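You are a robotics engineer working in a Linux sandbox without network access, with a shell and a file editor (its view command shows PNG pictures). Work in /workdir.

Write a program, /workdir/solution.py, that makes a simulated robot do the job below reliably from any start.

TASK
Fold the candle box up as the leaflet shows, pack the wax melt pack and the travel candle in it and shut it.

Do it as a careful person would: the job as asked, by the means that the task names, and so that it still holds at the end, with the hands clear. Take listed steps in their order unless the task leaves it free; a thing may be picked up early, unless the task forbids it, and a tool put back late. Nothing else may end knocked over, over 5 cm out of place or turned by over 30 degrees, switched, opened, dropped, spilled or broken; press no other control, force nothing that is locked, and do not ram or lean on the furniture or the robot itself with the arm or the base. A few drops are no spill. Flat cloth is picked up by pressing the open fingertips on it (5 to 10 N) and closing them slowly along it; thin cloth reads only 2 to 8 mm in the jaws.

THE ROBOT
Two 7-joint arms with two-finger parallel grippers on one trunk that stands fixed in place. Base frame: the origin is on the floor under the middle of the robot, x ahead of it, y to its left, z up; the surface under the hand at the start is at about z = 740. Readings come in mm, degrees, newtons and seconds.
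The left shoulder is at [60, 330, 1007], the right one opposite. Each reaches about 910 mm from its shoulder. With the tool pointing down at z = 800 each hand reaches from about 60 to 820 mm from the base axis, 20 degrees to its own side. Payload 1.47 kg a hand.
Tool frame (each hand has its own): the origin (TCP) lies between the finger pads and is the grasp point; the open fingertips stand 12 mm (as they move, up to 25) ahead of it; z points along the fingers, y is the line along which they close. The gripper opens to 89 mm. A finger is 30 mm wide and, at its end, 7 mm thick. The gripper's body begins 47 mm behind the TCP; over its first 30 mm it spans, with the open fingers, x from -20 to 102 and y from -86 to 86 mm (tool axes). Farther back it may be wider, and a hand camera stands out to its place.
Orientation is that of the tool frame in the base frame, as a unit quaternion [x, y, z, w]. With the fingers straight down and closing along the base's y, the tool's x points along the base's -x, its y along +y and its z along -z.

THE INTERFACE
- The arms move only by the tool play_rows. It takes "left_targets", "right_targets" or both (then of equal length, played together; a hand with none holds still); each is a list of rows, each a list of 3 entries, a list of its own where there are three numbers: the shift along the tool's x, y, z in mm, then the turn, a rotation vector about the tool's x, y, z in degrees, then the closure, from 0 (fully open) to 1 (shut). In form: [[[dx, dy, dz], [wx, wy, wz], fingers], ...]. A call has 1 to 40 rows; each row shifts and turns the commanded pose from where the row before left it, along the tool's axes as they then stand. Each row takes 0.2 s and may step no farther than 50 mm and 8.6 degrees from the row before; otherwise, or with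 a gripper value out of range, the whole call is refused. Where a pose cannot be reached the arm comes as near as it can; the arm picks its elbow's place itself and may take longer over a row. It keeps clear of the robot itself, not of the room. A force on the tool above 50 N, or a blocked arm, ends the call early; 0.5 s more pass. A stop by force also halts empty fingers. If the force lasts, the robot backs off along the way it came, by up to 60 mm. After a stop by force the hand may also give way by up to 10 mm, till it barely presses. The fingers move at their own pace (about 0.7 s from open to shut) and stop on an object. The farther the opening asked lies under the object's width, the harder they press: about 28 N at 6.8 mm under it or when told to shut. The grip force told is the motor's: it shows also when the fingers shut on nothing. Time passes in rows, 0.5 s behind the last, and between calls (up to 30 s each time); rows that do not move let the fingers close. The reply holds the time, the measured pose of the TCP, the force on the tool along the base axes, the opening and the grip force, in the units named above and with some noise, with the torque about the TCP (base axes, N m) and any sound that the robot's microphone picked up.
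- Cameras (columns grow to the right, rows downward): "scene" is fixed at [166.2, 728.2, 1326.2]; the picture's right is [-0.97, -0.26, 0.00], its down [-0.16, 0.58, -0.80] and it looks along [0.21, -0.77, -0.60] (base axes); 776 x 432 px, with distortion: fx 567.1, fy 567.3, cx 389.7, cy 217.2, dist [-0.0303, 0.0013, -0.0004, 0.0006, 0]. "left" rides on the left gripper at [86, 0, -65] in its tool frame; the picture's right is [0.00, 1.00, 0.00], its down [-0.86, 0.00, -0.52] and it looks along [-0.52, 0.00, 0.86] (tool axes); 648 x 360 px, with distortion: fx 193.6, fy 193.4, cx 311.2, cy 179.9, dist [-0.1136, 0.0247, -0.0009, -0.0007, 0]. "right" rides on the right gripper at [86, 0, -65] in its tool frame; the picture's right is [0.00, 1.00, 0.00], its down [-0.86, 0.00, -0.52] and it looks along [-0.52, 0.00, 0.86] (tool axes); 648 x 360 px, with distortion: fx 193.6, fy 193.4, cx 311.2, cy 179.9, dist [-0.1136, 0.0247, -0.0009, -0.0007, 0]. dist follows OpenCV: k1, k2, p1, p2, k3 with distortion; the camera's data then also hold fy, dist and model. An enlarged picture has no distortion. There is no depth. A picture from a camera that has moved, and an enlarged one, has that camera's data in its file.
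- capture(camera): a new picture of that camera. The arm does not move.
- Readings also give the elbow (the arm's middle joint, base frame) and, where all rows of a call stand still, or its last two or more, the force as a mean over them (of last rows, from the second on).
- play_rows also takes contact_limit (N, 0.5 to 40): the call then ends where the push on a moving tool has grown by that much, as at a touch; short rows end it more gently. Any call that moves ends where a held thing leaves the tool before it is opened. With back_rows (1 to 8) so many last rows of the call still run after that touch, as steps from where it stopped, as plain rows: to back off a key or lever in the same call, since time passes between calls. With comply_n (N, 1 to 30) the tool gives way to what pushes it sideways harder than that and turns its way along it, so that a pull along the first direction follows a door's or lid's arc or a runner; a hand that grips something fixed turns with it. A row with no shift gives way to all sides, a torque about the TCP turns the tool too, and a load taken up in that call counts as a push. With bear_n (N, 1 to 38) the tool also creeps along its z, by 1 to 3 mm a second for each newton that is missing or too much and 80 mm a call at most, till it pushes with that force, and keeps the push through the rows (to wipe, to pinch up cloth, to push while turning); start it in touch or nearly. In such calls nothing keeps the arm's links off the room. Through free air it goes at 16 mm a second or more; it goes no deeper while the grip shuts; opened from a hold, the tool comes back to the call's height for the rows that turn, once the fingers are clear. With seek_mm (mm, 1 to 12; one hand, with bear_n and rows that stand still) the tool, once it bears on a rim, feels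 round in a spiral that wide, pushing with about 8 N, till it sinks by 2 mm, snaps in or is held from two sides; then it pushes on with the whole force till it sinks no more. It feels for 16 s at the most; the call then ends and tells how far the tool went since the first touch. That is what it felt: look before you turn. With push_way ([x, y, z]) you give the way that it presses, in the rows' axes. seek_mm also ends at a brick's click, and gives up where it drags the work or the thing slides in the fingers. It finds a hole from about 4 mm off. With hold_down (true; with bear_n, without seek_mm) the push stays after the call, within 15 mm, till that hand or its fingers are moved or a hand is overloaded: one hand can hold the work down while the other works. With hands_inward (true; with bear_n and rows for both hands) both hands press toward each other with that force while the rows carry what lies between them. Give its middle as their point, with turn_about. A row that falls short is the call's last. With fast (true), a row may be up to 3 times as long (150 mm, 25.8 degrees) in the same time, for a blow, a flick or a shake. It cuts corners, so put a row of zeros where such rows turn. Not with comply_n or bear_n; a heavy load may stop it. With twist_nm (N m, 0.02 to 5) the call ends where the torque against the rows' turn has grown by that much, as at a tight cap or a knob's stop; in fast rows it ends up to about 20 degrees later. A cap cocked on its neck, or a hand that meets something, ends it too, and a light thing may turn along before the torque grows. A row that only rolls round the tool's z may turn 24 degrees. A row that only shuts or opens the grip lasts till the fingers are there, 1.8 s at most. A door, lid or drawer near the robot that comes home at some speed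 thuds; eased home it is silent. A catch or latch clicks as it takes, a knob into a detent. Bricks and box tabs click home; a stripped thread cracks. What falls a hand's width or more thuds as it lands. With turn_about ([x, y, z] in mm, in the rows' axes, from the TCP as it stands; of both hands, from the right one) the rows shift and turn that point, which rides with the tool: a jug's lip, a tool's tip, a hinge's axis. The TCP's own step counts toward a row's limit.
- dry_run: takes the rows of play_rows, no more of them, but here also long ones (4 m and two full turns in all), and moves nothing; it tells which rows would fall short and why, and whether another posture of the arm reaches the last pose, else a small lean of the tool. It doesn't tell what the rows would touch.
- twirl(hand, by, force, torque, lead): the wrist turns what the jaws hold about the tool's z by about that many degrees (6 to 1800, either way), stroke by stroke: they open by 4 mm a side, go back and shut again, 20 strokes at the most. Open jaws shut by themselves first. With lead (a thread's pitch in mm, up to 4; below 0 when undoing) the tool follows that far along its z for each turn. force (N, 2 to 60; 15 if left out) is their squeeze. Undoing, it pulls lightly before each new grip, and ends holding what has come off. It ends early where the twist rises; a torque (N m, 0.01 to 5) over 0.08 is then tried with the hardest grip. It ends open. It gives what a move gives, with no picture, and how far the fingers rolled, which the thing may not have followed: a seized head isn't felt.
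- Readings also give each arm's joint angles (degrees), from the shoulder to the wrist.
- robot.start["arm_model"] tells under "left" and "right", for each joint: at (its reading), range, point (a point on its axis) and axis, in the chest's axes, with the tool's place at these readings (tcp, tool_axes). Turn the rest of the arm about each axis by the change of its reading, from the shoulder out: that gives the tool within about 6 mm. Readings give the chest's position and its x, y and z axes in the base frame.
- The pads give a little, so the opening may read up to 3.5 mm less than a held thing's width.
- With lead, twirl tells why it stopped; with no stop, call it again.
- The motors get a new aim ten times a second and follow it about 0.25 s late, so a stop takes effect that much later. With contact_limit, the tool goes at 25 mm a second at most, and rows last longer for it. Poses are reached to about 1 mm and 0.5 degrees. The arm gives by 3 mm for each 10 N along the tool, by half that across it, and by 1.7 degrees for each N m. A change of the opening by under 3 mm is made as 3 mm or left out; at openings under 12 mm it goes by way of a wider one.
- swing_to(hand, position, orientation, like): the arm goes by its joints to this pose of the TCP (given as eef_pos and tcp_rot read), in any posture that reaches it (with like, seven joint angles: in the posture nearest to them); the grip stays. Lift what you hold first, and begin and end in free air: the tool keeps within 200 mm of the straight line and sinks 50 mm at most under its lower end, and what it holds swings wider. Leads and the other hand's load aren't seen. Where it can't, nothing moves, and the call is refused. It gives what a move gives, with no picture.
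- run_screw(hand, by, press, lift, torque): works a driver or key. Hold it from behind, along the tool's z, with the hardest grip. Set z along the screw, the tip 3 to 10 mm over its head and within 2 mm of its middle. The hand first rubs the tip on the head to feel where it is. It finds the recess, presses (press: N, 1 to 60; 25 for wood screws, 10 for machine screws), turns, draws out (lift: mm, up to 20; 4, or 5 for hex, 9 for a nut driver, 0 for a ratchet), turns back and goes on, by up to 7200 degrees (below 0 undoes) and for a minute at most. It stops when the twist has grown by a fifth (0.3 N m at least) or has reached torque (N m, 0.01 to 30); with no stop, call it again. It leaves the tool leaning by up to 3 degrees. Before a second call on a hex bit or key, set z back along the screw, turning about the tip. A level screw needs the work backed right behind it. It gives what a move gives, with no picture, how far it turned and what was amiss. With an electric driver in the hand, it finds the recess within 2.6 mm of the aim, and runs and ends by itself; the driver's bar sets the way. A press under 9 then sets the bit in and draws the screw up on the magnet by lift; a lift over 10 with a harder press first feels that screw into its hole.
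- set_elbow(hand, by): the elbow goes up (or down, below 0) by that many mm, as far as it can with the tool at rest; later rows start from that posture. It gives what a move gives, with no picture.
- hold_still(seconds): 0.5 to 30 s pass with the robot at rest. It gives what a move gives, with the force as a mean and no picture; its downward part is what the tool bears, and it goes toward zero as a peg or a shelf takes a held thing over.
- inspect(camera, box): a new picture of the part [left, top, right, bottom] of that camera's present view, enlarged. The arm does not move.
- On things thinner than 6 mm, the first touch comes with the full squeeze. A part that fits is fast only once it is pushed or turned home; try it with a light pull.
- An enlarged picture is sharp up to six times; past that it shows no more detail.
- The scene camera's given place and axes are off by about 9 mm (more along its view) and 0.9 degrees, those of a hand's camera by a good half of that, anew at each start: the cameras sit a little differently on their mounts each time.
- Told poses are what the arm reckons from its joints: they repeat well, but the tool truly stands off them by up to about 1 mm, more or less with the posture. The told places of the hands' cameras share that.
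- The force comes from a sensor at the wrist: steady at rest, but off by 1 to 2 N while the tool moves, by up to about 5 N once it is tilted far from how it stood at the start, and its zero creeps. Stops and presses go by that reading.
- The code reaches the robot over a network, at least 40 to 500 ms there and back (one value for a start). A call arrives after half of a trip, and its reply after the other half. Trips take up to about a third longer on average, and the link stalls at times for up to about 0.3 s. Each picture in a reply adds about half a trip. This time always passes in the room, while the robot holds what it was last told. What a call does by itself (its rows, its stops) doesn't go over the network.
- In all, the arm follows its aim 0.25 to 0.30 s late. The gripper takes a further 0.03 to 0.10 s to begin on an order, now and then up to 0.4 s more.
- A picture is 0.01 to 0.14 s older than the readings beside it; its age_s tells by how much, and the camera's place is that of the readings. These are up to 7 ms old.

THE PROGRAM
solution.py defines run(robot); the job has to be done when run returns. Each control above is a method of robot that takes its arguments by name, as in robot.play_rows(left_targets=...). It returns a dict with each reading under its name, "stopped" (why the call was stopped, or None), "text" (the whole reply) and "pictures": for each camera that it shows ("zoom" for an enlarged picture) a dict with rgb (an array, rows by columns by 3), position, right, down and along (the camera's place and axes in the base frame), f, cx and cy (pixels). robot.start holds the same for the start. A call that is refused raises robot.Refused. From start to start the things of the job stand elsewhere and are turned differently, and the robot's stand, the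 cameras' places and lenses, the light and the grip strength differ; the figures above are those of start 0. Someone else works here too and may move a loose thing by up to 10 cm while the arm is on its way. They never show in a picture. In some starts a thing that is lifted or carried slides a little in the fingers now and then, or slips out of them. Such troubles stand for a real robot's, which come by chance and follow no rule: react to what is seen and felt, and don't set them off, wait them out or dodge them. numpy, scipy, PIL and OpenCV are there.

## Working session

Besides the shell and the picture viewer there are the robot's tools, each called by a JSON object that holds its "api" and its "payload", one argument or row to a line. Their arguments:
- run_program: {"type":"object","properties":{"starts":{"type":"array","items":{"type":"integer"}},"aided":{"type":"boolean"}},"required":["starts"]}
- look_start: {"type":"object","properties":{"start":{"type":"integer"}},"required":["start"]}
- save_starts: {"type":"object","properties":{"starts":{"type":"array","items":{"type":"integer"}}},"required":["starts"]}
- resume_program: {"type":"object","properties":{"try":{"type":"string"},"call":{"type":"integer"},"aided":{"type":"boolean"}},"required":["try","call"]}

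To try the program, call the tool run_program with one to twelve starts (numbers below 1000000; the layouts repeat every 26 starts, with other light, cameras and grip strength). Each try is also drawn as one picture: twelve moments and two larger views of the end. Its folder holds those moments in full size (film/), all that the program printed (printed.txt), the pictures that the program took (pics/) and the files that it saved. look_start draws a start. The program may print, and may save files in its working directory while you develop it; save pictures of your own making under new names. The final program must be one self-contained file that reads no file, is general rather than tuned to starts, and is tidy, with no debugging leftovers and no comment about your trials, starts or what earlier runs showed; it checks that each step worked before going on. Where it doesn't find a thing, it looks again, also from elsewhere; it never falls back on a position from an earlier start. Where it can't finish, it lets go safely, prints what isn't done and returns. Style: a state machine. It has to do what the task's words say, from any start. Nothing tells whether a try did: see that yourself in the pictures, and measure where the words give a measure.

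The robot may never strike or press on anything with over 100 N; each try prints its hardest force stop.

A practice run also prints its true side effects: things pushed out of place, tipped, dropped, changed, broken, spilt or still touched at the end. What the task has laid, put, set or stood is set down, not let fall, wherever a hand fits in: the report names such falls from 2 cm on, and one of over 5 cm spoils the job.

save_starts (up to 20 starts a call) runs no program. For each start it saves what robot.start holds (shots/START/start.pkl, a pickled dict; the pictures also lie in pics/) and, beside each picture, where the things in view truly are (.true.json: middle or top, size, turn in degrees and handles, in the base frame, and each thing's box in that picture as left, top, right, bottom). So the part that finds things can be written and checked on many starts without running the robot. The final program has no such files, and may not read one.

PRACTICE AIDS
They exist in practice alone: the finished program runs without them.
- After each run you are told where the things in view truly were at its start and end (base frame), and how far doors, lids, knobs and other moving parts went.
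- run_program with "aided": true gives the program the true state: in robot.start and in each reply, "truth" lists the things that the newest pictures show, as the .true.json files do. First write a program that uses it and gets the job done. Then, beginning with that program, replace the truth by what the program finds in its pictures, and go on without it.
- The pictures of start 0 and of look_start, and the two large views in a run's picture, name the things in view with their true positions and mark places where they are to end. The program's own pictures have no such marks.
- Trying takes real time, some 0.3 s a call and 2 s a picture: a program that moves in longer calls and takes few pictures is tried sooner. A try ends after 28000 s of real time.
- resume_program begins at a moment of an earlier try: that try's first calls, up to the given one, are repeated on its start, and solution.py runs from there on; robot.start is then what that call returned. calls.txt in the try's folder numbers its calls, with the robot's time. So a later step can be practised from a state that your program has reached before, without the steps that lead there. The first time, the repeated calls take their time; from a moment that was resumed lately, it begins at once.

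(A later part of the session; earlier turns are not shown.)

```bash
cd /workdir; ls runs | tail -5; cat dev/lib.py
```

```text
041_start8
042_start8
043_start8
044_start8
045_start8
import numpy as np, cv2, pickle, time
from scipy.spatial.transform import Rotation as Rot
np.set_printoptions(precision=1,suppress=True,linewidth=200)
def rz(d): return Rot.from_euler('z',d,degrees=True).as_matrix()
def rx(d): return Rot.from_euler('x',d,degrees=True).as_matrix()
def ry(d): return Rot.from_euler('y',d,degrees=True).as_matrix()
DOWN=np.diag([-1.,1.,-1.])
def A(*a): return np.array(a,float)
class Bot:
    def __init__(s,robot):
        s.r=robot; s.last=dict(robot.start); s.truth={}; s.note(robot.start)
        s.cmd={h:s.pose(h) for h in('left','right')}
        s.grip={h:float(np.clip(1-s.last[h+'_grip_width']/88.8,0,1)) for h in('left','right')}
        s.n=0
    def note(s,r):
        s.last.update(r)
        for t in r.get('truth',[]) or []: s.truth[t['name']]=t
    def call(s,name,**k):
        r=getattr(s.r,name)(**k); s.note(r); s.n+=1; return r
    def pose(s,h): return np.array(s.last[h+'_eef_pos'],float),Rot.from_quat(s.last[h+'_tcp_rot']).as_matrix()
    def force(s,h): return np.array(s.last[h+'_contact_force'],float)
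    def rows(s,h,way,step,ang):
        pass
    def play(s,ways,step=30.,ang=8.,**k):
        """ways: {hand:[(p,R,g),...]} equal lengths"""
        cur={h:(s.cmd[h][0].copy(),s.cmd[h][1].copy(),s.grip[h]) for h in ways}
        seq={h:[] for h in ways}
        for i in range(len(next(iter(ways.values())))):
            n=1
            for h in ways:
                p,R,g=ways[h][i]
                n=max(n,int(np.ceil(np.linalg.norm(p-cur[h][0])/step-1e-6)),int(np.ceil(np.degrees(Rot.from_matrix(cur[h][1].T@R).magnitude())/ang-1e-6)))
            for h in ways:
                p,R,g=ways[h][i]; p0,R0,g0=cur[h]
                if g is None: g=g0
                w=Rot.from_matrix(R0.T@R).as_rotvec()
                for j in range(1,n+1): seq[h].append((p0+(p-p0)*j/n,R0@Rot.from_rotvec(w*j/n).as_matrix(),g))
                cur[h]=(np.array(p,float),R,g)
        N=len(next(iter(seq.values())))
        for a in range(0,N,40):
            args={}
            for h in ways:
                p0,R0=s.cmd[h]; rows=[]
                for p,R,g in seq[h][a:a+40]:
                    rows.append([(R0.T@(p-p0)).tolist(),Rot.from_matrix(R0.T@R).as_rotvec(degrees=True).tolist(),float(g)]); p0,R0=p,R
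                args[h+'_targets']=rows; s.cmd[h]=(p0,R0); s.grip[h]=g
            r=s.call('play_rows',**args,**k)
            bad='out of reach' in r['text'] or 'short by' in r['text']
            if r['stopped'] or bad or 'bear_n' in k or 'comply_n' in k:
                for h in ways: s.cmd[h]=s.pose(h)
                if r['stopped'] or bad: break
        return r
    def go(s,h,p,R=None,g=None,**k):
        return s.play({h:[(np.array(p,float),s.cmd[h][1] if R is None else R,g)]},**k)
    def ang(s):
        return {k.replace('candle box ',''):v['now'] for k,v in s.truth.items() if 'now' in v}

class Arm:
    """Product-of-exponentials arm from robot.start['arm_model']."""
    def __init__(s,start,h):
        m=start['arm_model'][h]; c=np.array(start['chest position']); Rc=np.array(start['chest axes']).T
        s.at=np.array(m['at']); s.lo,s.hi=np.array(m['range']).T
        s.pt=np.array(m['point'])@Rc.T+c; ax=np.array(m['axis'])@Rc.T; s.ax=ax/np.linalg.norm(ax,axis=1)[:,None]
        s.p=Rc@np.array(m['tcp'])+c; s.R=Rot.from_matrix(Rc@np.array(m['tool_axes']).T).as_matrix()
        s.K=np.array([[[0,-a[2],a[1]],[a[2],0,-a[0]],[-a[1],a[0],0]] for a in s.ax]); s.K2=s.K@s.K
    def fk(s,q):
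        R=np.eye(3); t=np.zeros(3); P=np.empty((7,3)); X=np.empty((7,3)); d=np.radians(q-s.at)
        Rs=np.eye(3)+np.sin(d)[:,None,None]*s.K+(1-np.cos(d))[:,None,None]*s.K2
        for i in range(7):
            P[i]=R@s.pt[i]+t; X[i]=R@s.ax[i]
            t=t+R@(s.pt[i]-Rs[i]@s.pt[i]); R=R@Rs[i]
        return R@s.p+t,R@s.R,P,X
    def jac(s,q):
        p,R,P,X=s.fk(q)
        return p,R,np.vstack([np.cross(X,p-P).T/300.,X.T]),P,X
    def ik(s,p,R,q,n=30):
        q=np.array(q,float)
        for _ in range(n):
            p0,R0,J,P,X=s.jac(q)
            e=np.r_[(p-p0)/300.,Rot.from_matrix(R@R0.T).as_rotvec()]
            if np.abs(e).max()<1e-4: return q,True
            e*=min(1,0.3/np.linalg.norm(e))
            q=q+np.degrees(J.T@np.linalg.solve(J@J.T+1e-4*np.eye(6),e))
        return q,False
def quat(R): return Rot.from_matrix(R).as_quat().tolist()
def frame(z,x):
    z=np.array(z,float); z/=np.linalg.norm(z); x=np.array(x,float); x=x-z*(x@z); x/=np.linalg.norm(x)
    return np.array([x,np.cross(z,x),z]).T
LOG=open('log.txt','w') if 0 else None
import io,contextlib
_log=[]
def log(*a):
    s=' '.join(str(x) for x in a); _log.append(s); open('log.txt','w').write('\n'.join(_log)+'\n')
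TIP=24.5
SHORT={'left side':'LS','right side':'RS','left front ear':'LFE','right front ear':'RFE','left back ear':'LBE','right back ear':'RBE','front wall':'FW','wall top':'WT','inner wall':'IW','back wall':'BW','lid':'LID','left lid wing':'LW','right lid wing':'RW','lid flap':'FL'}
class BoxBot(Bot):
    def setbox(s,o,yaw): s.o=A(o[0],o[1],740.); s.B=rz(yaw); s.yaw=yaw
    def W(s,tip,R,g=None,off=(0,0,TIP)):
        "tip and R in the box frame -> waypoint"
        Rw=s.B@R
        return (s.o+s.B@np.array(tip,float)-Rw@np.array(off,float),Rw,g)
    def tip(s,h,off=(0,0,TIP)):
        p,R=s.pose(h); return s.B.T@(p+R@np.array(off,float)-s.o)
    def mv(s,h,*ws,**k): return s.play({h:list(ws)},**k)
    def st(s,tag='',pic=None):
        if pic: s.call('capture',camera=pic)
        cur={t['name']:t for t in s.last.get('truth',[])}
        a=' '.join('%s=%.0f'%(SHORT[k[11:]],v['now']) for k,v in cur.items() if 'now' in v and abs(v['now'])>=.5)
        bx=cur.get('candle box')
        bs='box(%s yaw%+.0f tilt%s)'%(s.B.T@(np.array(bx['centre'])-s.o),(bx['yaw']-s.yaw+180)%360-180,bx['tilt']) if bx else ''
        extra=[l for l in s.last['text'].split('\n') if any(w in l for w in('leant','sound','heard','click','short','stopped','itself'))]
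        log('#%d t%.0f'%(s.n,s.last['t']),tag,'L',s.tip('left'),s.B.T@s.force('left'),'R',s.tip('right'),s.B.T@s.force('right'),a,bs,'; '.join(extra)[:200])
    def snap(s,name,P=(0,0,20),w=110):
        import cam
        if not hasattr(s,'sc'): s.sc=(s.r.start.get('pictures') or {}).get('scene') or s.call('capture',camera='scene')['pictures']['scene']
        sc=s.sc
        c=cam.proj(sc,s.o+s.B@np.array(P,float))
        r=s.call('inspect',camera='scene',box=[int(c[0]-w),int(c[1]-w*.56),int(c[0]+w),int(c[1]+w*.56)])
def tool(xdir,lean=0,leandir=None):
    "tool pointing down, its x along azimuth xdir; the wrist leant by `lean` degrees toward azimuth leandir"
    R=frame([0,0,-1],[np.cos(np.radians(xdir)),np.sin(np.radians(xdir)),0])
    d=np.radians(xdir if leandir is None else leandir)
    return Rot.from_rotvec(np.radians(lean)*A(-np.sin(d),np.cos(d),0)).as_matrix()@R

WALL=-490.
def qcost(a,h,q):
    p,R,P,X=a.fk(q)
    m=np.minimum(q-a.lo,a.hi-q)
    c=(np.maximum(0,30-m)**2).sum()/100+1e3*(m.min()<3)
    c+=max(0,1270-P[3,2])**2/3000
    c+=max(0,25-abs(q[5]))**2/100
    if h=='right': c+=max(0,WALL+20-((P[3]-85*X[3])[1]-55))**2/50
    return c
def postures(a,p,R,h):
    "IK solutions round the elbow's circle"
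    out=[]; sg=1 if h=='right' else -1
    az=np.degrees(np.arctan2(p[1]-a.pt[0,1],p[0]-a.pt[0,0]))*sg
    for d in (-60,-30,0,30,60):
        for j7 in (-120,0,120):
          for j5 in (-60,0,60):
            q,ok=a.ik(p,R,A(az+d,10,-d,110,j5,60,j7))
            q=(q+180)%360-180
            if ok and (q>a.lo).all() and (q<a.hi).all() and not any(np.abs(q-o).max()<8 for o in out): out.append(q)
    return out
def follow(a,q,ws):
    qs=[q]
    for p,R,*_ in ws:
        p0,R0,_,_=a.fk(q); w=Rot.from_matrix(R0.T@R).as_rotvec()
        n=int(max(np.linalg.norm(p-p0)/30,np.linalg.norm(w)/.14))+1
        for j in range(1,n+1):
            q,ok=a.ik(p0+(p-p0)*j/n,R0@Rot.from_rotvec(w*j/n).as_matrix(),q); qs.append(q)
    return qs
def swing(s,h,w,then=()):
    if not hasattr(s,'arm'): s.arm={k:Arm(s.r.start if 'arm_model' in s.r.start else pickle.load(open('/workdir/shots/8/start.pkl','rb')),k) for k in('left','right')}
    a=s.arm[h]; q0=A(*s.last[h+'_joint angles'])
    best=min(((max(qcost(a,h,x) for x in follow(a,q,then))+np.abs(q-q0).sum()/300,tuple(q)) for q in postures(a,w[0],w[1],h)))
    r=s.call('swing_to',hand=h,position=w[0].tolist(),orientation=quat(w[1]),like=list(best[1]))
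    s.cmd[h]=(w[0],w[1])
    log('swing',h,'cost %.1f'%best[0],A(*best[1]),A(*r[h+'_joint angles']),s.pose(h)[0]-w[0],r['stopped'])
    if w[2] is not None and w[2]!=s.grip[h]: s.mv(h,w)
BoxBot.swing=swing
def tipz(w): return -29.8+np.sqrt(55**2-(w/2-8.9)**2)
def G(w): return float(np.clip(1-w/88.8,0,1))
def sind(a): return np.sin(np.radians(a))
def cosd(a): return np.cos(np.radians(a))
def moment(b,h,off,hx=69.,hz=1.3):
    t=b.tip(h,off); F=b.B.T@b.force(h); return F[0]*(t[2]-hz)-F[2]*(t[0]-hx)
def bx(b): return b.B.T@(A(*b.truth['candle box']['centre'])-b.o)

UP=A(0,0,1)
def hinge_pose(b,H,d,lam,u,v,w,cam,n=UP,g=None):
    """Jaws across a hinge at H (box frame), flat panel along d; lean lam from n toward d; tips u from the hinge, mid-plane v off it."""
    d=A(*d); eu=sind(lam)*d+cosd(lam)*n; ev=cosd(lam)*d-sind(lam)*n
    R=frame(-eu,cam)
    return b.W(A(*H)+u*eu+v*ev,R,G(w) if g is None else g,(0,0,tipz(max(w,2.6))))
def torque(b,h,P):
    "moment about the box-frame point P, N mm, box axes"
    p,_=b.pose(h); F=b.force(h); T=A(*b.last[h+'_ft_torque'])*1000
    return b.B.T@(T+np.cross(p-(b.o+b.B@A(*P)),F))
def truebox(b):
    b.call('capture',camera='scene'); t=b.truth['candle box']; b.setbox(t['centre'],t['yaw'])
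def drag(b,h,o,yaw,R0,at=(0,0),f=8):
    off=(0,0,12)
    b.mv(h,b.W([*at,14],R0,0,off)); b.mv(h,b.W([*at,0],R0,0,off),contact_limit=3,step=2)
    z=b.tip(h,off)[2]; b.cmd[h]=b.pose(h); still=(*b.cmd[h],0)
    b.setbox(o,yaw); end=b.W([*at,z],R0,0,off)
    b.mv(h,*[still]*6,end,end,end,bear_n=f,step=8,ang=2); b.st('dragged')
    b.mv(h,b.W([*at,60],R0,0,off))

def drag(b,h,o,yaw,R0,at=(0,0),depth=3.):
    off=(0,0,12)
    b.mv(h,b.W([*at,20],R0,0,off)); b.mv(h,b.W([*at,2.6-depth],R0,0,off),step=4); b.st('pressed')
    b.setbox(o,yaw); end=b.W([*at,2.6-depth],R0,0,off)
    b.mv(h,end,end,step=8,ang=2); b.st('dragged')
    b.mv(h,b.W([*at,20],R0,0,off),step=8); b.st('up')

def pad(b,C,d,al,w,cam,s=0.,n=UP):
    """Inner pad of the outer finger as a ramp leant al toward d; the pad point s from the tip is at C."""
    d=A(*d); eu=sind(al)*d+cosd(al)*n; ev=cosd(al)*d-sind(al)*n
    return b.W(A(*C)-s*eu-ev*w/2,frame(-eu,cam),G(w),(0,0,tipz(w)))
def hold(b,h,P,R,f):
    b.mv(h,b.W([*P,25],R,1),b.W([*P,6],R,1)); b.mv(h,b.W([*P,0],R,1),contact_limit=2,step=2)
    b.mv(h,*[(*b.cmd[h],1)]*4,bear_n=f,hold_down=True,push_way=((b.B@R).T@A(0,0,-1)).tolist()); b.st('hold')

def sidepath(b,H,d,th,w,cam,s=14.,L=39.5,a0=35.,a1=0.):
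    d=A(*d); e=cosd(th)*d+sind(th)*UP; out=sind(th)*d-cosd(th)*UP
    al=np.interp(th,[90-a0,100],[a0,a1]); E=A(*H)+L*e+1.3*out
    if th<90-a0:
        s=min(s,(E[2]-.8-6.5*sind(al))/cosd(al))
        return pad(b,E,d,al,w,cam,s)
    return pad(b,E-s*e,d,al,w,cam,0)
```

```bash
cd /workdir; cat dev/core.py; cat runs/045_start8/solution.py; tail -15 runs/045_start8/calls.txt; cat dev/last.sh dev/sheet.py
```

```text
from lib import *
import lib
X_,Y_=A(1,0,0),A(0,1,0)
def az(a): return A(cosd(a),sind(a),0)
def flap(phi,rho,r,out=0.,share=.6):
    e=lambda a: A(0,-cosd(a),sind(a))
    return A(0,-64,1.3)+39*e(phi)+7*e(phi+share*rho)+r*e(phi+rho)+out*e(phi+rho-90)
class Job(BoxBot):
    def __init__(s,robot,m=1):
        BoxBot.__init__(s,robot); s.m=m; s.F,s.K=('left','right') if m>0 else ('right','left')
        st=robot.start if 'arm_model' in robot.start else pickle.load(open('/workdir/shots/8/start.pkl','rb'))
        s.arm={k:Arm(st,k) for k in('left','right')}; s.all={}
    def note(s,r):
        BoxBot.note(s,r)
    def setbox(s,o,yaw): s.o=A(o[0],o[1],740.); s.yaw=yaw; s.B=rz(yaw)@np.diag([s.m,1,1.])
    def W(s,tip,R,g=None,off=(0,0,TIP)):
        Rb=np.array(R,float)
        return (s.o+s.B@(np.array(tip,float)-Rb@np.array(off,float)),s.B@Rb@np.diag([1,s.m,1.]),g)
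    def at(s,P,R,w,d=None,back=0.):
        "fingertips' middle (or the pad's tip of the finger toward d) at P"
        y=0 if d is None else np.sign(R[:,1]@d)*w/2
        return s.W(P,R,G(w),(0,y,tipz(w)-back))
    def Rb(s,h): return s.B.T@s.cmd[h][1]@np.diag([1,s.m,1.])
    def Fb(s,h): return s.B.T@s.force(h)
    def locate(s):
        s.call('capture',camera='scene'); t={x['name']:x for x in s.last['truth']}
        c=t['candle box']; yaw=c['yaw']; o=A(*c['centre'][:2])
        L={'left side':(-69,0),'right side':(69,0),'front wall':(0,-64),'back wall':(0,64)}
        for k,p in (('lid',(0,103)),('lid flap',(0,221))):
            if all(abs(t.get('candle box '+j,{'now':9})['now'])<4 for j in('back wall','lid')): L[k]=p
        P=[(0,0)];Q=[o]
        for k,p in L.items():
            if 'candle box '+k in t: P.append(p);Q.append(t['candle box '+k]['pivot'][:2])
        P=np.array(P,float);Q=np.array(Q,float)
        if len(P)>=4:
            H=(P-P.mean(0)).T@(Q-Q.mean(0)); yaw=np.degrees(np.arctan2(H[0,1]-H[1,0],H[0,0]+H[1,1]))
            o=Q.mean(0)-rz(yaw)[:2,:2]@P.mean(0)
        s.setbox(o,yaw%360); log('locate',s.o[:2],'%.1f'%s.yaw,len(P))
    def up(s,h,dz):
        p,R=s.cmd[h]; s.mv(h,(p+A(0,0,dz),R,s.grip[h]))
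    def rise(s,h,z):
        p,R=s.cmd[h]; w=(A(p[0],p[1],max(p[2],740+z)),R,s.grip[h]); r=s.mv(h,w,w,w)
        e=s.pose(h)[0]-w[0]
        if np.linalg.norm(e)>2:
            log('resync',h,e,r['stopped'] and r['stopped'][:70]); 
            if r['stopped']: s.mv(h,*[(*s.cmd[h],s.grip[h])]*2)
            s.cmd[h]=(s.pose(h)[0],s.cmd[h][1]); s.mv(h,w)
    def hold(s,h,P,R,f,w=0,z=2.6):
        s.mv(h,s.at([*P,z+55],R,w),s.at([*P,z+15],R,w)); s.mv(h,s.at([*P,z+4],R,w),step=8)
        s.mv(h,*[(*s.cmd[h],s.grip[h])]*10,bear_n=f,hold_down=True,push_way=(s.cmd[h][1].T@A(0,0,-1)).tolist()); s.st('hold')
    def lift_edge(s,h,H,d,L,top,cam,N=8.,w=80,al=2.6,press=20):
        "friction-lift the edge that lies L along d from H"
        R=tool(cam,al,np.degrees(np.arctan2(d[1],d[0]))); P=lambda r,z: s.at(H*A(1,1,0)+r*d+z*UP,R,w,d)
        s.mv(h,P(L+7,40),P(L+7,10),P(L+7,4),P(L+7,4),P(L+7,4)); f0=s.Fb(h); z=-1.
        for i in range(4):
            s.mv(h,*[P(L+7,z)]*4,step=3); f=(s.Fb(h)-f0)[2]
            if 1.5<f<6: break
            z-=np.clip((3.5-f)*.3,-2,2)
        z0=z+.3*f; r=L-5.5
        for i in range(4):
            s.mv(h,*[P(r,z)]*3,step=3); f=(s.Fb(h)-f0)@d
            if abs(f-N)<1.2: break
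            r-=np.clip((N-f)/1.3,-3,5)
        s.st('edge z0=%.1f r=%.1f f=%.1f'%(z0,L-r,f))
        C=lambda t: P(r*cosd(t),z0+r*sind(t))
        s.mv(h,*[P(r,z0-.33*press)]*5,step=3); s.st('pressed %s'%s.where(h,w,d))
        s.mv(h,C(0),C(1),C(2),step=2)
        for a,b in((2,12),(12,20),(20,top)):
            s.mv(h,*[C(t) for t in np.linspace(a,b,7)[1:]]); e=A(39,7,38)@sind(np.cumsum([s.now(k) for k in('FW','WT','IW')]))
            s.st('lifted %g %.1f'%(b,e-s.where(h,w,d)[2]))
            if s.Fb(h)@d<1 and b<top: break
        return C,P
    def precrease_near(s):
        F,K=s.F,s.K; RF=tool(-90); s.locate()
        s.swing(F,s.at([91,-30,200],RF,0),[s.at([91,-30,0],RF,0)])
        RK=tool(90,4,180); s.swing(K,s.at([-116,25,150],RK,60,-X_),[s.at([-116,25,0],RK,60,-X_)])
        s.hold(F,(91,-20),RF,15); s.locate()
        C,P=s.lift_edge(K,A(69,25,0),-X_,177.5,45,90)
        s.call('hold_still',seconds=3)
        s.mv(K,*[C(t) for t in np.arange(42,8,-3)],P(195,35),P(195,90)); s.rise(F,90); s.st('precreased')
    def ramp(s,h,H,d,L,peak,cam,back,al=30,w=22,grip=11,wait=10):
        R=tool(cam,al,np.degrees(np.arctan2(d[1],d[0]))); eu=sind(al)*d+cosd(al)*UP
        def P(th):
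            e=cosd(th)*d+sind(th)*UP; E=H+L*e+1.3*(sind(th)*d-cosd(th)*UP)
            if th<90-al: return s.at(E-eu*min(grip,(E[2]-1-6.5*sind(al))/cosd(al)),R,w,d)
            return s.at(E-grip*e,R,w,d)
        start=H*A(1,1,0)+(L+7)*d; z=1+6.5*sind(al)
        s.mv(h,s.at(start+55*UP,R,w,d),s.at(start+15*UP,R,w,d)); s.mv(h,s.at(start+z*UP,R,w,d),step=6)
        s.mv(h,*[P(t) for t in np.linspace(12,peak,28)],step=4); s.st('peak')
        s.call('hold_still',seconds=wait); s.st('held')
        s.mv(h,*[P(t) for t in np.linspace(peak,back,10)]); p=s.cmd[h][0]
        s.mv(h,(p+s.B@eu*25,s.cmd[h][1],s.grip[h])); s.rise(h,100); s.st('folded')
    def fold_side(s,sg):
        h,o=(s.F,s.K) if sg>0 else (s.K,s.F); out=90-90*sg
        s.mv(h,s.at([sg*125,-sg*10,100],tool(-90*sg,30,out),22))
        R=tool(90*sg,15,out+180); s.mv(o,s.at([-sg*32,sg*5,100],R,0))
        s.hold(o,(-sg*32,sg*5),R,30); s.locate()
        s.ramp(h,A(sg*69,-sg*5,1.3),sg*X_,39.5,133,-90*sg,62)
        s.rise(o,100); s.st('side done')
    def precrease_far(s,goal):
        F,K=s.F,s.K; s.locate()
        s.mv(K,s.at([-120,60,130],tool(90,15,180),0))
        def P(u,w,tau=0):
            T=ry(-tau); H=A(-69,0,1.3)
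            return s.at(H+T@(A(69,-10,1.3)+u*A(sind(14),0,cosd(14))-H),T@tool(-90,14,0),w)
        s.mv(F,P(80,30),P(45,30)); s.mv(F,P(17,30),step=10); s.mv(F,P(17,0),P(17,0)); s.st('pinched %.1f'%s.last[F+'_grip_width'])
        s.setbox(goal[:2],goal[2]); s.mv(F,P(17,0),step=8,ang=2); s.st('slid')
        s.hold(K,(-92,25),tool(90,30,180),15)
        s.mv(F,*[P(17,0,t) for t in np.arange(2,41,2)]); s.st('lifted'); s.call('hold_still',seconds=3)
        s.mv(F,*[P(17,0,t) for t in np.arange(38,9,-4)]); s.rise(K,100); s.mv(F,P(17,0,5),P(17,0,0),P(17,0,0)); s.mv(F,P(17,30),P(17,30)); s.mv(F,P(90,30)); s.st('precreased')
    def ears(s,ty):
        h,o=(s.F,s.K) if ty<0 else (s.K,s.F)
        R=tool(-90*ty,10,-90*ty); s.mv(o,s.at([0,-ty*128,110],R,70)); s.mv(h,s.at([60,ty*95,110],tool(90*ty),30))
        s.hold(o,(0,-ty*128),R,20,70); s.locate()
        for sg in (1,-1):
            n=A(sg*sind(12),0,cosd(12)); inw=A(-sg*cosd(12),0,sind(12))
            def E(a,w,u=19):
                e=cosd(a)*ty*Y_+sind(a)*inw
                return s.at(A(sg*69,ty*60.7,1.3)+u*n+32*e,frame(-n,sg*e),w)
            s.mv(h,E(0,30,90),E(0,30,48)); s.mv(h,E(0,30),step=10); s.mv(h,E(0,0)); s.st('pinch %.1f'%s.last[h+'_grip_width'])
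            s.mv(h,*[E(a,0) for a in np.linspace(0,142,22)]); s.st('peak'); s.call('hold_still',seconds=5)
            s.mv(h,*[E(a,0) for a in np.linspace(142,80,10)],*[E(80,24)]*3,E(80,24,90)); s.st('ear')
        s.rise(o,110); s.st('ears done')
    def front_up(s):
        F,K=s.F,s.K
        RF=tool(180,20,-90); s.mv(F,s.at([0,-120,110],RF,0))
        def P(u,w,tau=0):
            T=rx(tau); H=A(0,-64,1.3); n=A(sind(12),0,cosd(12))
            return s.at(H+T@(A(69,20,1.3)+u*n-H),T@ry(12)@tool(90,18,90),w)
        s.mv(K,P(90,26)); s.hold(F,(0,-100),RF,18); s.locate()
        s.mv(K,P(48,26)); s.mv(K,P(19,26),step=10); s.mv(K,P(19,0)); s.st('pinched %.1f'%s.last[K+'_grip_width'])
        s.mv(K,*[P(19,0,t) for t in np.arange(3,31,3)],*[P(19,0,30)]*4); s.st('lifted')
        s.mv(K,*[P(19,0,t) for t in np.arange(27,9,-3)]); s.rise(F,70); s.mv(K,P(19,0,5),P(19,0),P(19,0)); s.mv(K,P(19,26)); s.mv(K,P(90,26)); s.st('precreased')
        R=tool(90,28,90); s.mv(F,s.at([0,-140,90],tool(-90,12,-90),0)); s.mv(K,s.at([0,38,110],R,0))
        s.hold(K,(0,36),R,28); s.locate()
    def grab(s,h,y,lean,cam):
        "pinch the near wall upright"
        R=tool(cam,lean,cam); z=5+15*sind(lean)
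        P=lambda dz,w,x=69: s.at(A(x,y,z+dz),R,w)
        s.mv(h,P(100,30,74)); s.mv(h,P(45,30,74)); s.mv(h,P(0,30,73),step=12); s.mv(h,P(0,0,69),P(0,0),P(0,0)); s.st('grabbed %.1f'%s.last[h+'_grip_width'])
        return P
    def front(s,x0=-33):
        F,K=s.F,s.K
        T=lambda y,z,al,dy=6.5,back=0,x=x0: s.W(A(x,y,z),tool(180,al,-90),1,(0,dy,TIP-back))
        s.mv(F,T(-170,90,30,x=20))
        P=s.grab(K,12,18,90); s.locate()
        s.mv(K,P(58,0),step=15); s.st('lifted')
        def Q(th,dy=0):
            e=lambda a: A(-cosd(a),sind(a))
            p=A(-64+dy,1.3)+87.3*e(th)+1.3*e(th-90)-15*e(max(th,60)); return T(*p,np.interp(th,[60,90],[30,15]),13,8.5,np.interp(th,[45,85],[20,x0]))
        s.mv(F,T(-170,30,30,x=20)); s.mv(F,Q(22,-28),Q(22,-7),step=8); s.st('under')
        s.play({K:[P(40,0),P(20,0),P(0,0),P(-7,0),P(-7,0)],F:[Q(22,-6),Q(22,-3),Q(22,1),Q(22,1),Q(22,1)]},step=8); s.st('lowered')
        s.mv(F,*[Q(t,1) for t in np.linspace(22,90,18)[1:]]); s.st('th90')
        if s.now('FW')<50: return
        def C(th,r,al,dy,back=0):
            e=lambda a: A(-cosd(a),sind(a))
            p=A(-63,40.3)+7*e(min(th,140))+r*e(th)+1.3*e(th-90); return T(*p,al,dy,back)
        s.mv(F,*[C(t,27,np.interp(t,[110,170],[15,0]),6.5) for t in range(110,181,10)],step=3); s.st('flat')
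        s.mv(F,C(184,22,0,-6.5),step=3); s.st('shift')
        for th,r,low in ((195,24,1),(210,27,1),(225,31,1),(233,35,1),(245,25,0),(258,25,0),(270,25,0),(282,26,0)):
            s.mv(F,*[C(th,r,0,-6.5) if low else C(th,r,0,-13,8.5)]*3,step=3); s.st('th%d %s'%(th,s.where(F,0)))
        s.mv(F,*[T(-63,-2,0,-13)]*4,step=3); s.st('stand %s'%s.where(F,0))
        s.mv(K,*[P(0,26)]*3); s.st('let go'); s.mv(K,P(70,26))
        R=tool(90,33,0); Z=lambda z: s.at(A(54,-60.5,z),R,0)
        s.mv(K,Z(75),Z(55)); s.st('above %s'%s.where(K,0))
        for z in (47,44,41,38):
            s.mv(K,*[Z(z)]*3,step=3); s.st('press %d'%z)
        s.mv(K,Z(90),step=10); s.st('off')
        s.mv(F,T(-52,6,0,-13),step=4); s.st('free'); s.rise(F,120); s.st('rolled'); s.snap('a',(0,-50,30),70)
    def st(s,tag='',h=None):
        cur={t['name']:t for t in s.last.get('truth',[])}; out=[]
        for k,v in cur.items():
            if 'now' in v:
                k=SHORT[k[11:]]
                if abs(v['now']-s.all.get(k,0))>=1.5: out.append('%s=%.0f'%(k,v['now'])); s.all[k]=v['now']
        bx=cur.get('candle box'); bs=''
        if bx:
            v=np.r_[s.B.T@(np.array(bx['centre'])-s.o)-A(0,0,1.3),(bx['yaw']-s.yaw+180)%360-180,bx['tilt']]
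            if np.abs(v).max()>1.6: bs='box%s'%v.round().astype(int)
        extra=[l[:110] for l in s.last['text'].split('\n') if any(w in l for w in('leant','sound','heard','click','short','stopped','itself'))]
        fs=' '.join('%s%s'%('F' if k==s.F else 'K',s.Fb(k)) for k in(s.F,s.K) if np.linalg.norm(s.Fb(k))>1)
        log('#%d'%s.n,tag,fs,' '.join(out),bs,'; '.join(extra))
    def now(s,k): return s.truth['candle box '+[a for a,b in SHORT.items() if b==k][0]]['now']
    def where(s,h,w,d=None):
        p,R=s.pose(h); Rb=s.B.T@R@np.diag([1,s.m,1.]); y=0 if d is None else np.sign(Rb[:,1]@d)*w/2
        return s.B.T@(p-s.o)+Rb@A(0,y,tipz(w))
import sys; sys.path.insert(0,'/workdir/dev')
from core import *
def run(robot):
    s=Job(robot); s.setbox((431,9),180); F,K=s.F,s.K; s.st('begin')
    def bear(h,f,way,n=6,**k):
        p,R=s.cmd[h]; s.mv(h,*[(p,R,1)]*n,bear_n=f,push_way=(R.T@s.B@A(*way)/np.linalg.norm(way)).tolist(),**k); s.st('bear %d %s'%(f,s.where(h,0)))
    R=tool(180); s.mv(F,*[s.at(A(-33,-50,4.5),R,0)]*3,step=3); s.st('low %s'%s.where(F,0))
    bear(F,13,(0,-1,0),10)
    bear(F,32,(0,-.35,-1),12,hold_down=True)
    p,Rk=s.cmd[K]; s.mv(K,*[(p,Rk,G(26))]*3); s.st('let go %s'%s.where(F,0)); s.mv(K,(p+A(0,0,75),Rk,G(26))); s.st('%s'%s.where(F,0))
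    s.locate()
    R=tool(90,33,0); Z=lambda z: s.at(A(52,-60.5,z),R,0)
    s.mv(K,Z(75),Z(52)); s.st('above %s'%s.where(K,0))
    for f in (20,30,38,38): bear(K,f,(0,0,-1),10)
    s.mv(K,Z(100),step=10); s.st('off')
    p,R=s.cmd[F]; s.mv(F,(p+s.B@A(0,12,18),R,1),step=4); s.st('back'); s.rise(F,120); s.st('rolled'); s.snap('a',(0,-50,30),70)
135 350.4 s play_rows
136 353.5 s play_rows
137 355.3 s play_rows
138 355.7 s capture
139 358.2 s play_rows
140 361.2 s play_rows
141 364.2 s play_rows
142 367.2 s play_rows
143 370.2 s play_rows
144 372.4 s play_rows
145 374.6 s play_rows
146 376.6 s play_rows
147 377.7 s play_rows
148 378.1 s capture
149 378.8 s inspect
d=$(ls -dt /workdir/runs/* | head -1); echo $d; sed -E 's/ +/ /g; s/\[ /[/g; s/([0-9])\. /\1 /g; s/([0-9])\.\]/\1]/g' $d/log.txt | cut -c1-${1:-200}; tail -5 $d/printed.txt
import sys,glob,os
from PIL import Image
d=sorted(glob.glob('/workdir/runs/*'),key=os.path.getmtime)[-1]
pat=sys.argv[1] if len(sys.argv)>1 else 'zoom'; n=int(sys.argv[2]) if len(sys.argv)>2 else 9; cols=int(sys.argv[3]) if len(sys.argv)>3 else 3
fs=sorted(glob.glob(d+'/pics/*%s*.png'%pat))[-n:]; print([os.path.basename(f) for f in fs])
W=1260//cols; ims=[Image.open(f).convert('RGB') for f in fs]; ims=[i.resize((W,int(W*i.height/i.width))) for i in ims]; H=max(i.height for i in ims)
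S=Image.new('RGB',(W*cols,H*((len(ims)+cols-1)//cols)))
for k,i in enumerate(ims): S.paste(i,(k%cols*W,k//cols*H))
S.save('/tmp/sheet.png')
```

```bash
cd /workdir
ls runs/045_start8 runs/045_start8/pics start0/pics; cat shots/8/pics/*scene*.true.json | head -c 6000; ls *.png dev/*.png /tmp/*.png 2>/dev/null | head -40
```

```text
runs/045_start8:
calls.txt
film
film.png
log.txt
pics
printed.txt
solution.py

runs/045_start8/pics:
176_scene.json
176_scene.png
187_scene.json
187_scene.png
188_zoom.json
188_zoom.png

start0/pics:
000_left.json
000_left.png
000_right.json
000_right.png
000_scene.json
000_scene.png
{"time_s": 0.0, "things": [{"name": "candle box", "centre": [436.0, -4.0, 741.0], "size": [138.0, 128.0, 3.0], "yaw": 170.0, "tilt": 0, "foot_top_z": [740.0, 743.0], "box": [314, 211, 394, 291]}, {"name": "wax melt pack", "centre": [610.0, -216.0, 752.0], "size": [50.0, 92.0, 24.0], "yaw": 137.0, "tilt": 0, "foot_top_z": [740.0, 764.0], "box": [431, 130, 462, 162]}, {"name": "candle box inside", "top": [436.0, -6.0, 743.0], "size": [111.0, 91.0], "yaw": 170.0}, {"name": "travel candle", "centre": [617.0, 73.0, 754.0], "size": [54.0, 54.0, 28.0], "yaw": -82.0, "tilt": 0, "foot_top_z": [740.0, 768.0], "box": [294, 146, 323, 177]}, {"name": "candle box lid", "centre": [407.0, -164.0, 741.0], "moves": "turns", "axis": [-0.98, 0.18, 0.0], "pivot": [417.0, -106.0, 741.0], "now": -0.0, "shut_open": [90.0, 0.0], "box": [409, 222, 478, 297]}, {"name": "candle box lid flap", "centre": [393.0, -237.0, 741.0], "handles": [[392.0, -244.0, 741.0]], "moves": "turns", "axis": [-0.98, 0.18, 0.0], "pivot": [396.0, -222.0, 741.0], "now": 0.0, "shut_open": [90.0, 0.0], "box": [475, 231, 494, 294]}, {"name": "candle box left lid wing", "centre": [484.0, -181.0, 741.0], "handles": [[491.0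, -190.0, 741.0]], "moves": "turns", "axis": [-0.18, -0.98, 0.0], "pivot": [470.0, -176.0, 741.0], "now": 0.0, "shut_open": [90.0, 0.0], "box": [418, 209, 474, 228]}, {"name": "candle box right lid wing", "centre": [329.0, -152.0, 741.0], "handles": [[319.0, -159.0, 741.0]], "moves": "turns", "axis": [0.18, 0.98, 0.0], "pivot": [343.0, -152.0, 741.0], "now": 0.0, "shut_open": [90.0, 0.0], "box": [412, 291, 471, 313]}, {"name": "candle box back wall", "centre": [421.0, -87.0, 741.0], "moves": "turns", "axis": [-0.98, 0.18, 0.0], "pivot": [424.0, -67.0, 741.0], "now": -0.0, "shut_open": [90.0, 0.0], "box": [386, 218, 415, 292]}, {"name": "candle box left back ear", "centre": [508.0, -102.0, 741.0], "handles": [[497.0, -116.0, 741.0]], "moves": "turns", "axis": [-0.98, 0.18, 0.0], "pivot": [513.0, -80.0, 741.0], "now": 0.0, "shut_open": [90.0, 0.0], "box": [392, 200, 418, 219]}, {"name": "yellow t-shirt", "centre": [440.0, 286.0, 768.0], "corners": [[349.0, 364.0, 753.0], [424.0, 176.0, 751.0], [556.0, 238.0, 747.0], [444.0, 386.0, 778.0]], "top_z": 813.0, "own_corners": [[377.0, 304.0, 742.0], [406.0, 217.0, 742.0], [436.0, 190.0, 741.0], [396.0, 368.0, 741.0]], "lies_open": 0.2, "neck": [540.0, 265.0, 742.0], "box": [131, 198, 257, 314]}, {"name": "candle box right back ear", "centre": [334.0, -70.0, 741.0], "handles": [[335.0, -87.0, 741.0]], "moves": "turns", "axis": [-0.98, 0.18, 0.0], "pivot": [337.0, -48.0, 741.0], "now": 0.0, "shut_open": [90.0, 0.0], "box": [382, 292, 410, 312]}, {"name": "candle box inner wall", "centre": [459.0, 123.0, 741.0], "handles": [[461.0, 134.0, 741.0]], "moves": "turns", "axis": [0.98, -0.18, 0.0], "pivot": [456.0, 104.0, 741.0], "now": 0.0, "shut_open": [90.0, 0.0], "box": [269, 211, 301, 280]}, {"name": "candle box wall top", "centre":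 [455.0, 101.0, 741.0], "moves": "turns", "axis": [0.98, -0.18, 0.0], "pivot": [455.0, 97.0, 741.0], "now": 0.0, "shut_open": [90.0, 0.0], "box": [290, 211, 305, 280]}, {"name": "candle box right front ear", "centre": [364.0, 95.0, 741.0], "handles": [[372.0, 112.0, 741.0]], "moves": "turns", "axis": [0.98, -0.18, 0.0], "pivot": [359.0, 72.0, 741.0], "now": -0.0, "shut_open": [90.0, 0.0], "box": [287, 282, 316, 304]}, {"name": "candle box front wall", "centre": [451.0, 78.0, 741.0], "moves": "turns", "axis": [0.98, -0.18, 0.0], "pivot": [448.0, 59.0, 741.0], "now": -0.0, "shut_open": [90.0, 0.0], "box": [292, 209, 325, 284]}]}/tmp/l.png
/tmp/l2.png
/tmp/m0.png
/tmp/m1.png
/tmp/m2.png
/tmp/sheet.png
/tmp/v.png
```

```bash
cd /workdir; python dev/sheet.py zoom 1 2; cat dev/cam.py
```

```text
['188_zoom.png']
import numpy as np, cv2, json, pickle
def load(path):
    d=json.load(open(path.replace('.png','.json'))); d={k:(np.array(v,float) if isinstance(v,list) else v) for k,v in d.items()}
    d['rgb']=cv2.imread(path)[:,:,::-1].copy(); return d
def proj(c,P):
    P=np.asarray(P,float); Q=(P-c['position'])@np.array([c['right'],c['down'],c['along']]).T
    z=np.maximum(Q[...,2],1e-3); x=Q[...,0]/z; y=Q[...,1]/z
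    if 'dist' in c:
        k1,k2,p1,p2,k3=c['dist']; r=x*x+y*y; f=1+k1*r+k2*r*r+k3*r**3
        x,y=x*f+2*p1*x*y+p2*(r+2*x*x),y*f+p1*(r+2*y*y)+2*p2*x*y
    return np.stack([c['f']*x+c['cx'],c.get('fy',c['f'])*y+c['cy']],-1)
def warp(c,P):
    uv=proj(c,P).astype(np.float32)
    return cv2.remap(c['rgb'],uv[...,0],uv[...,1],cv2.INTER_LINEAR)
```

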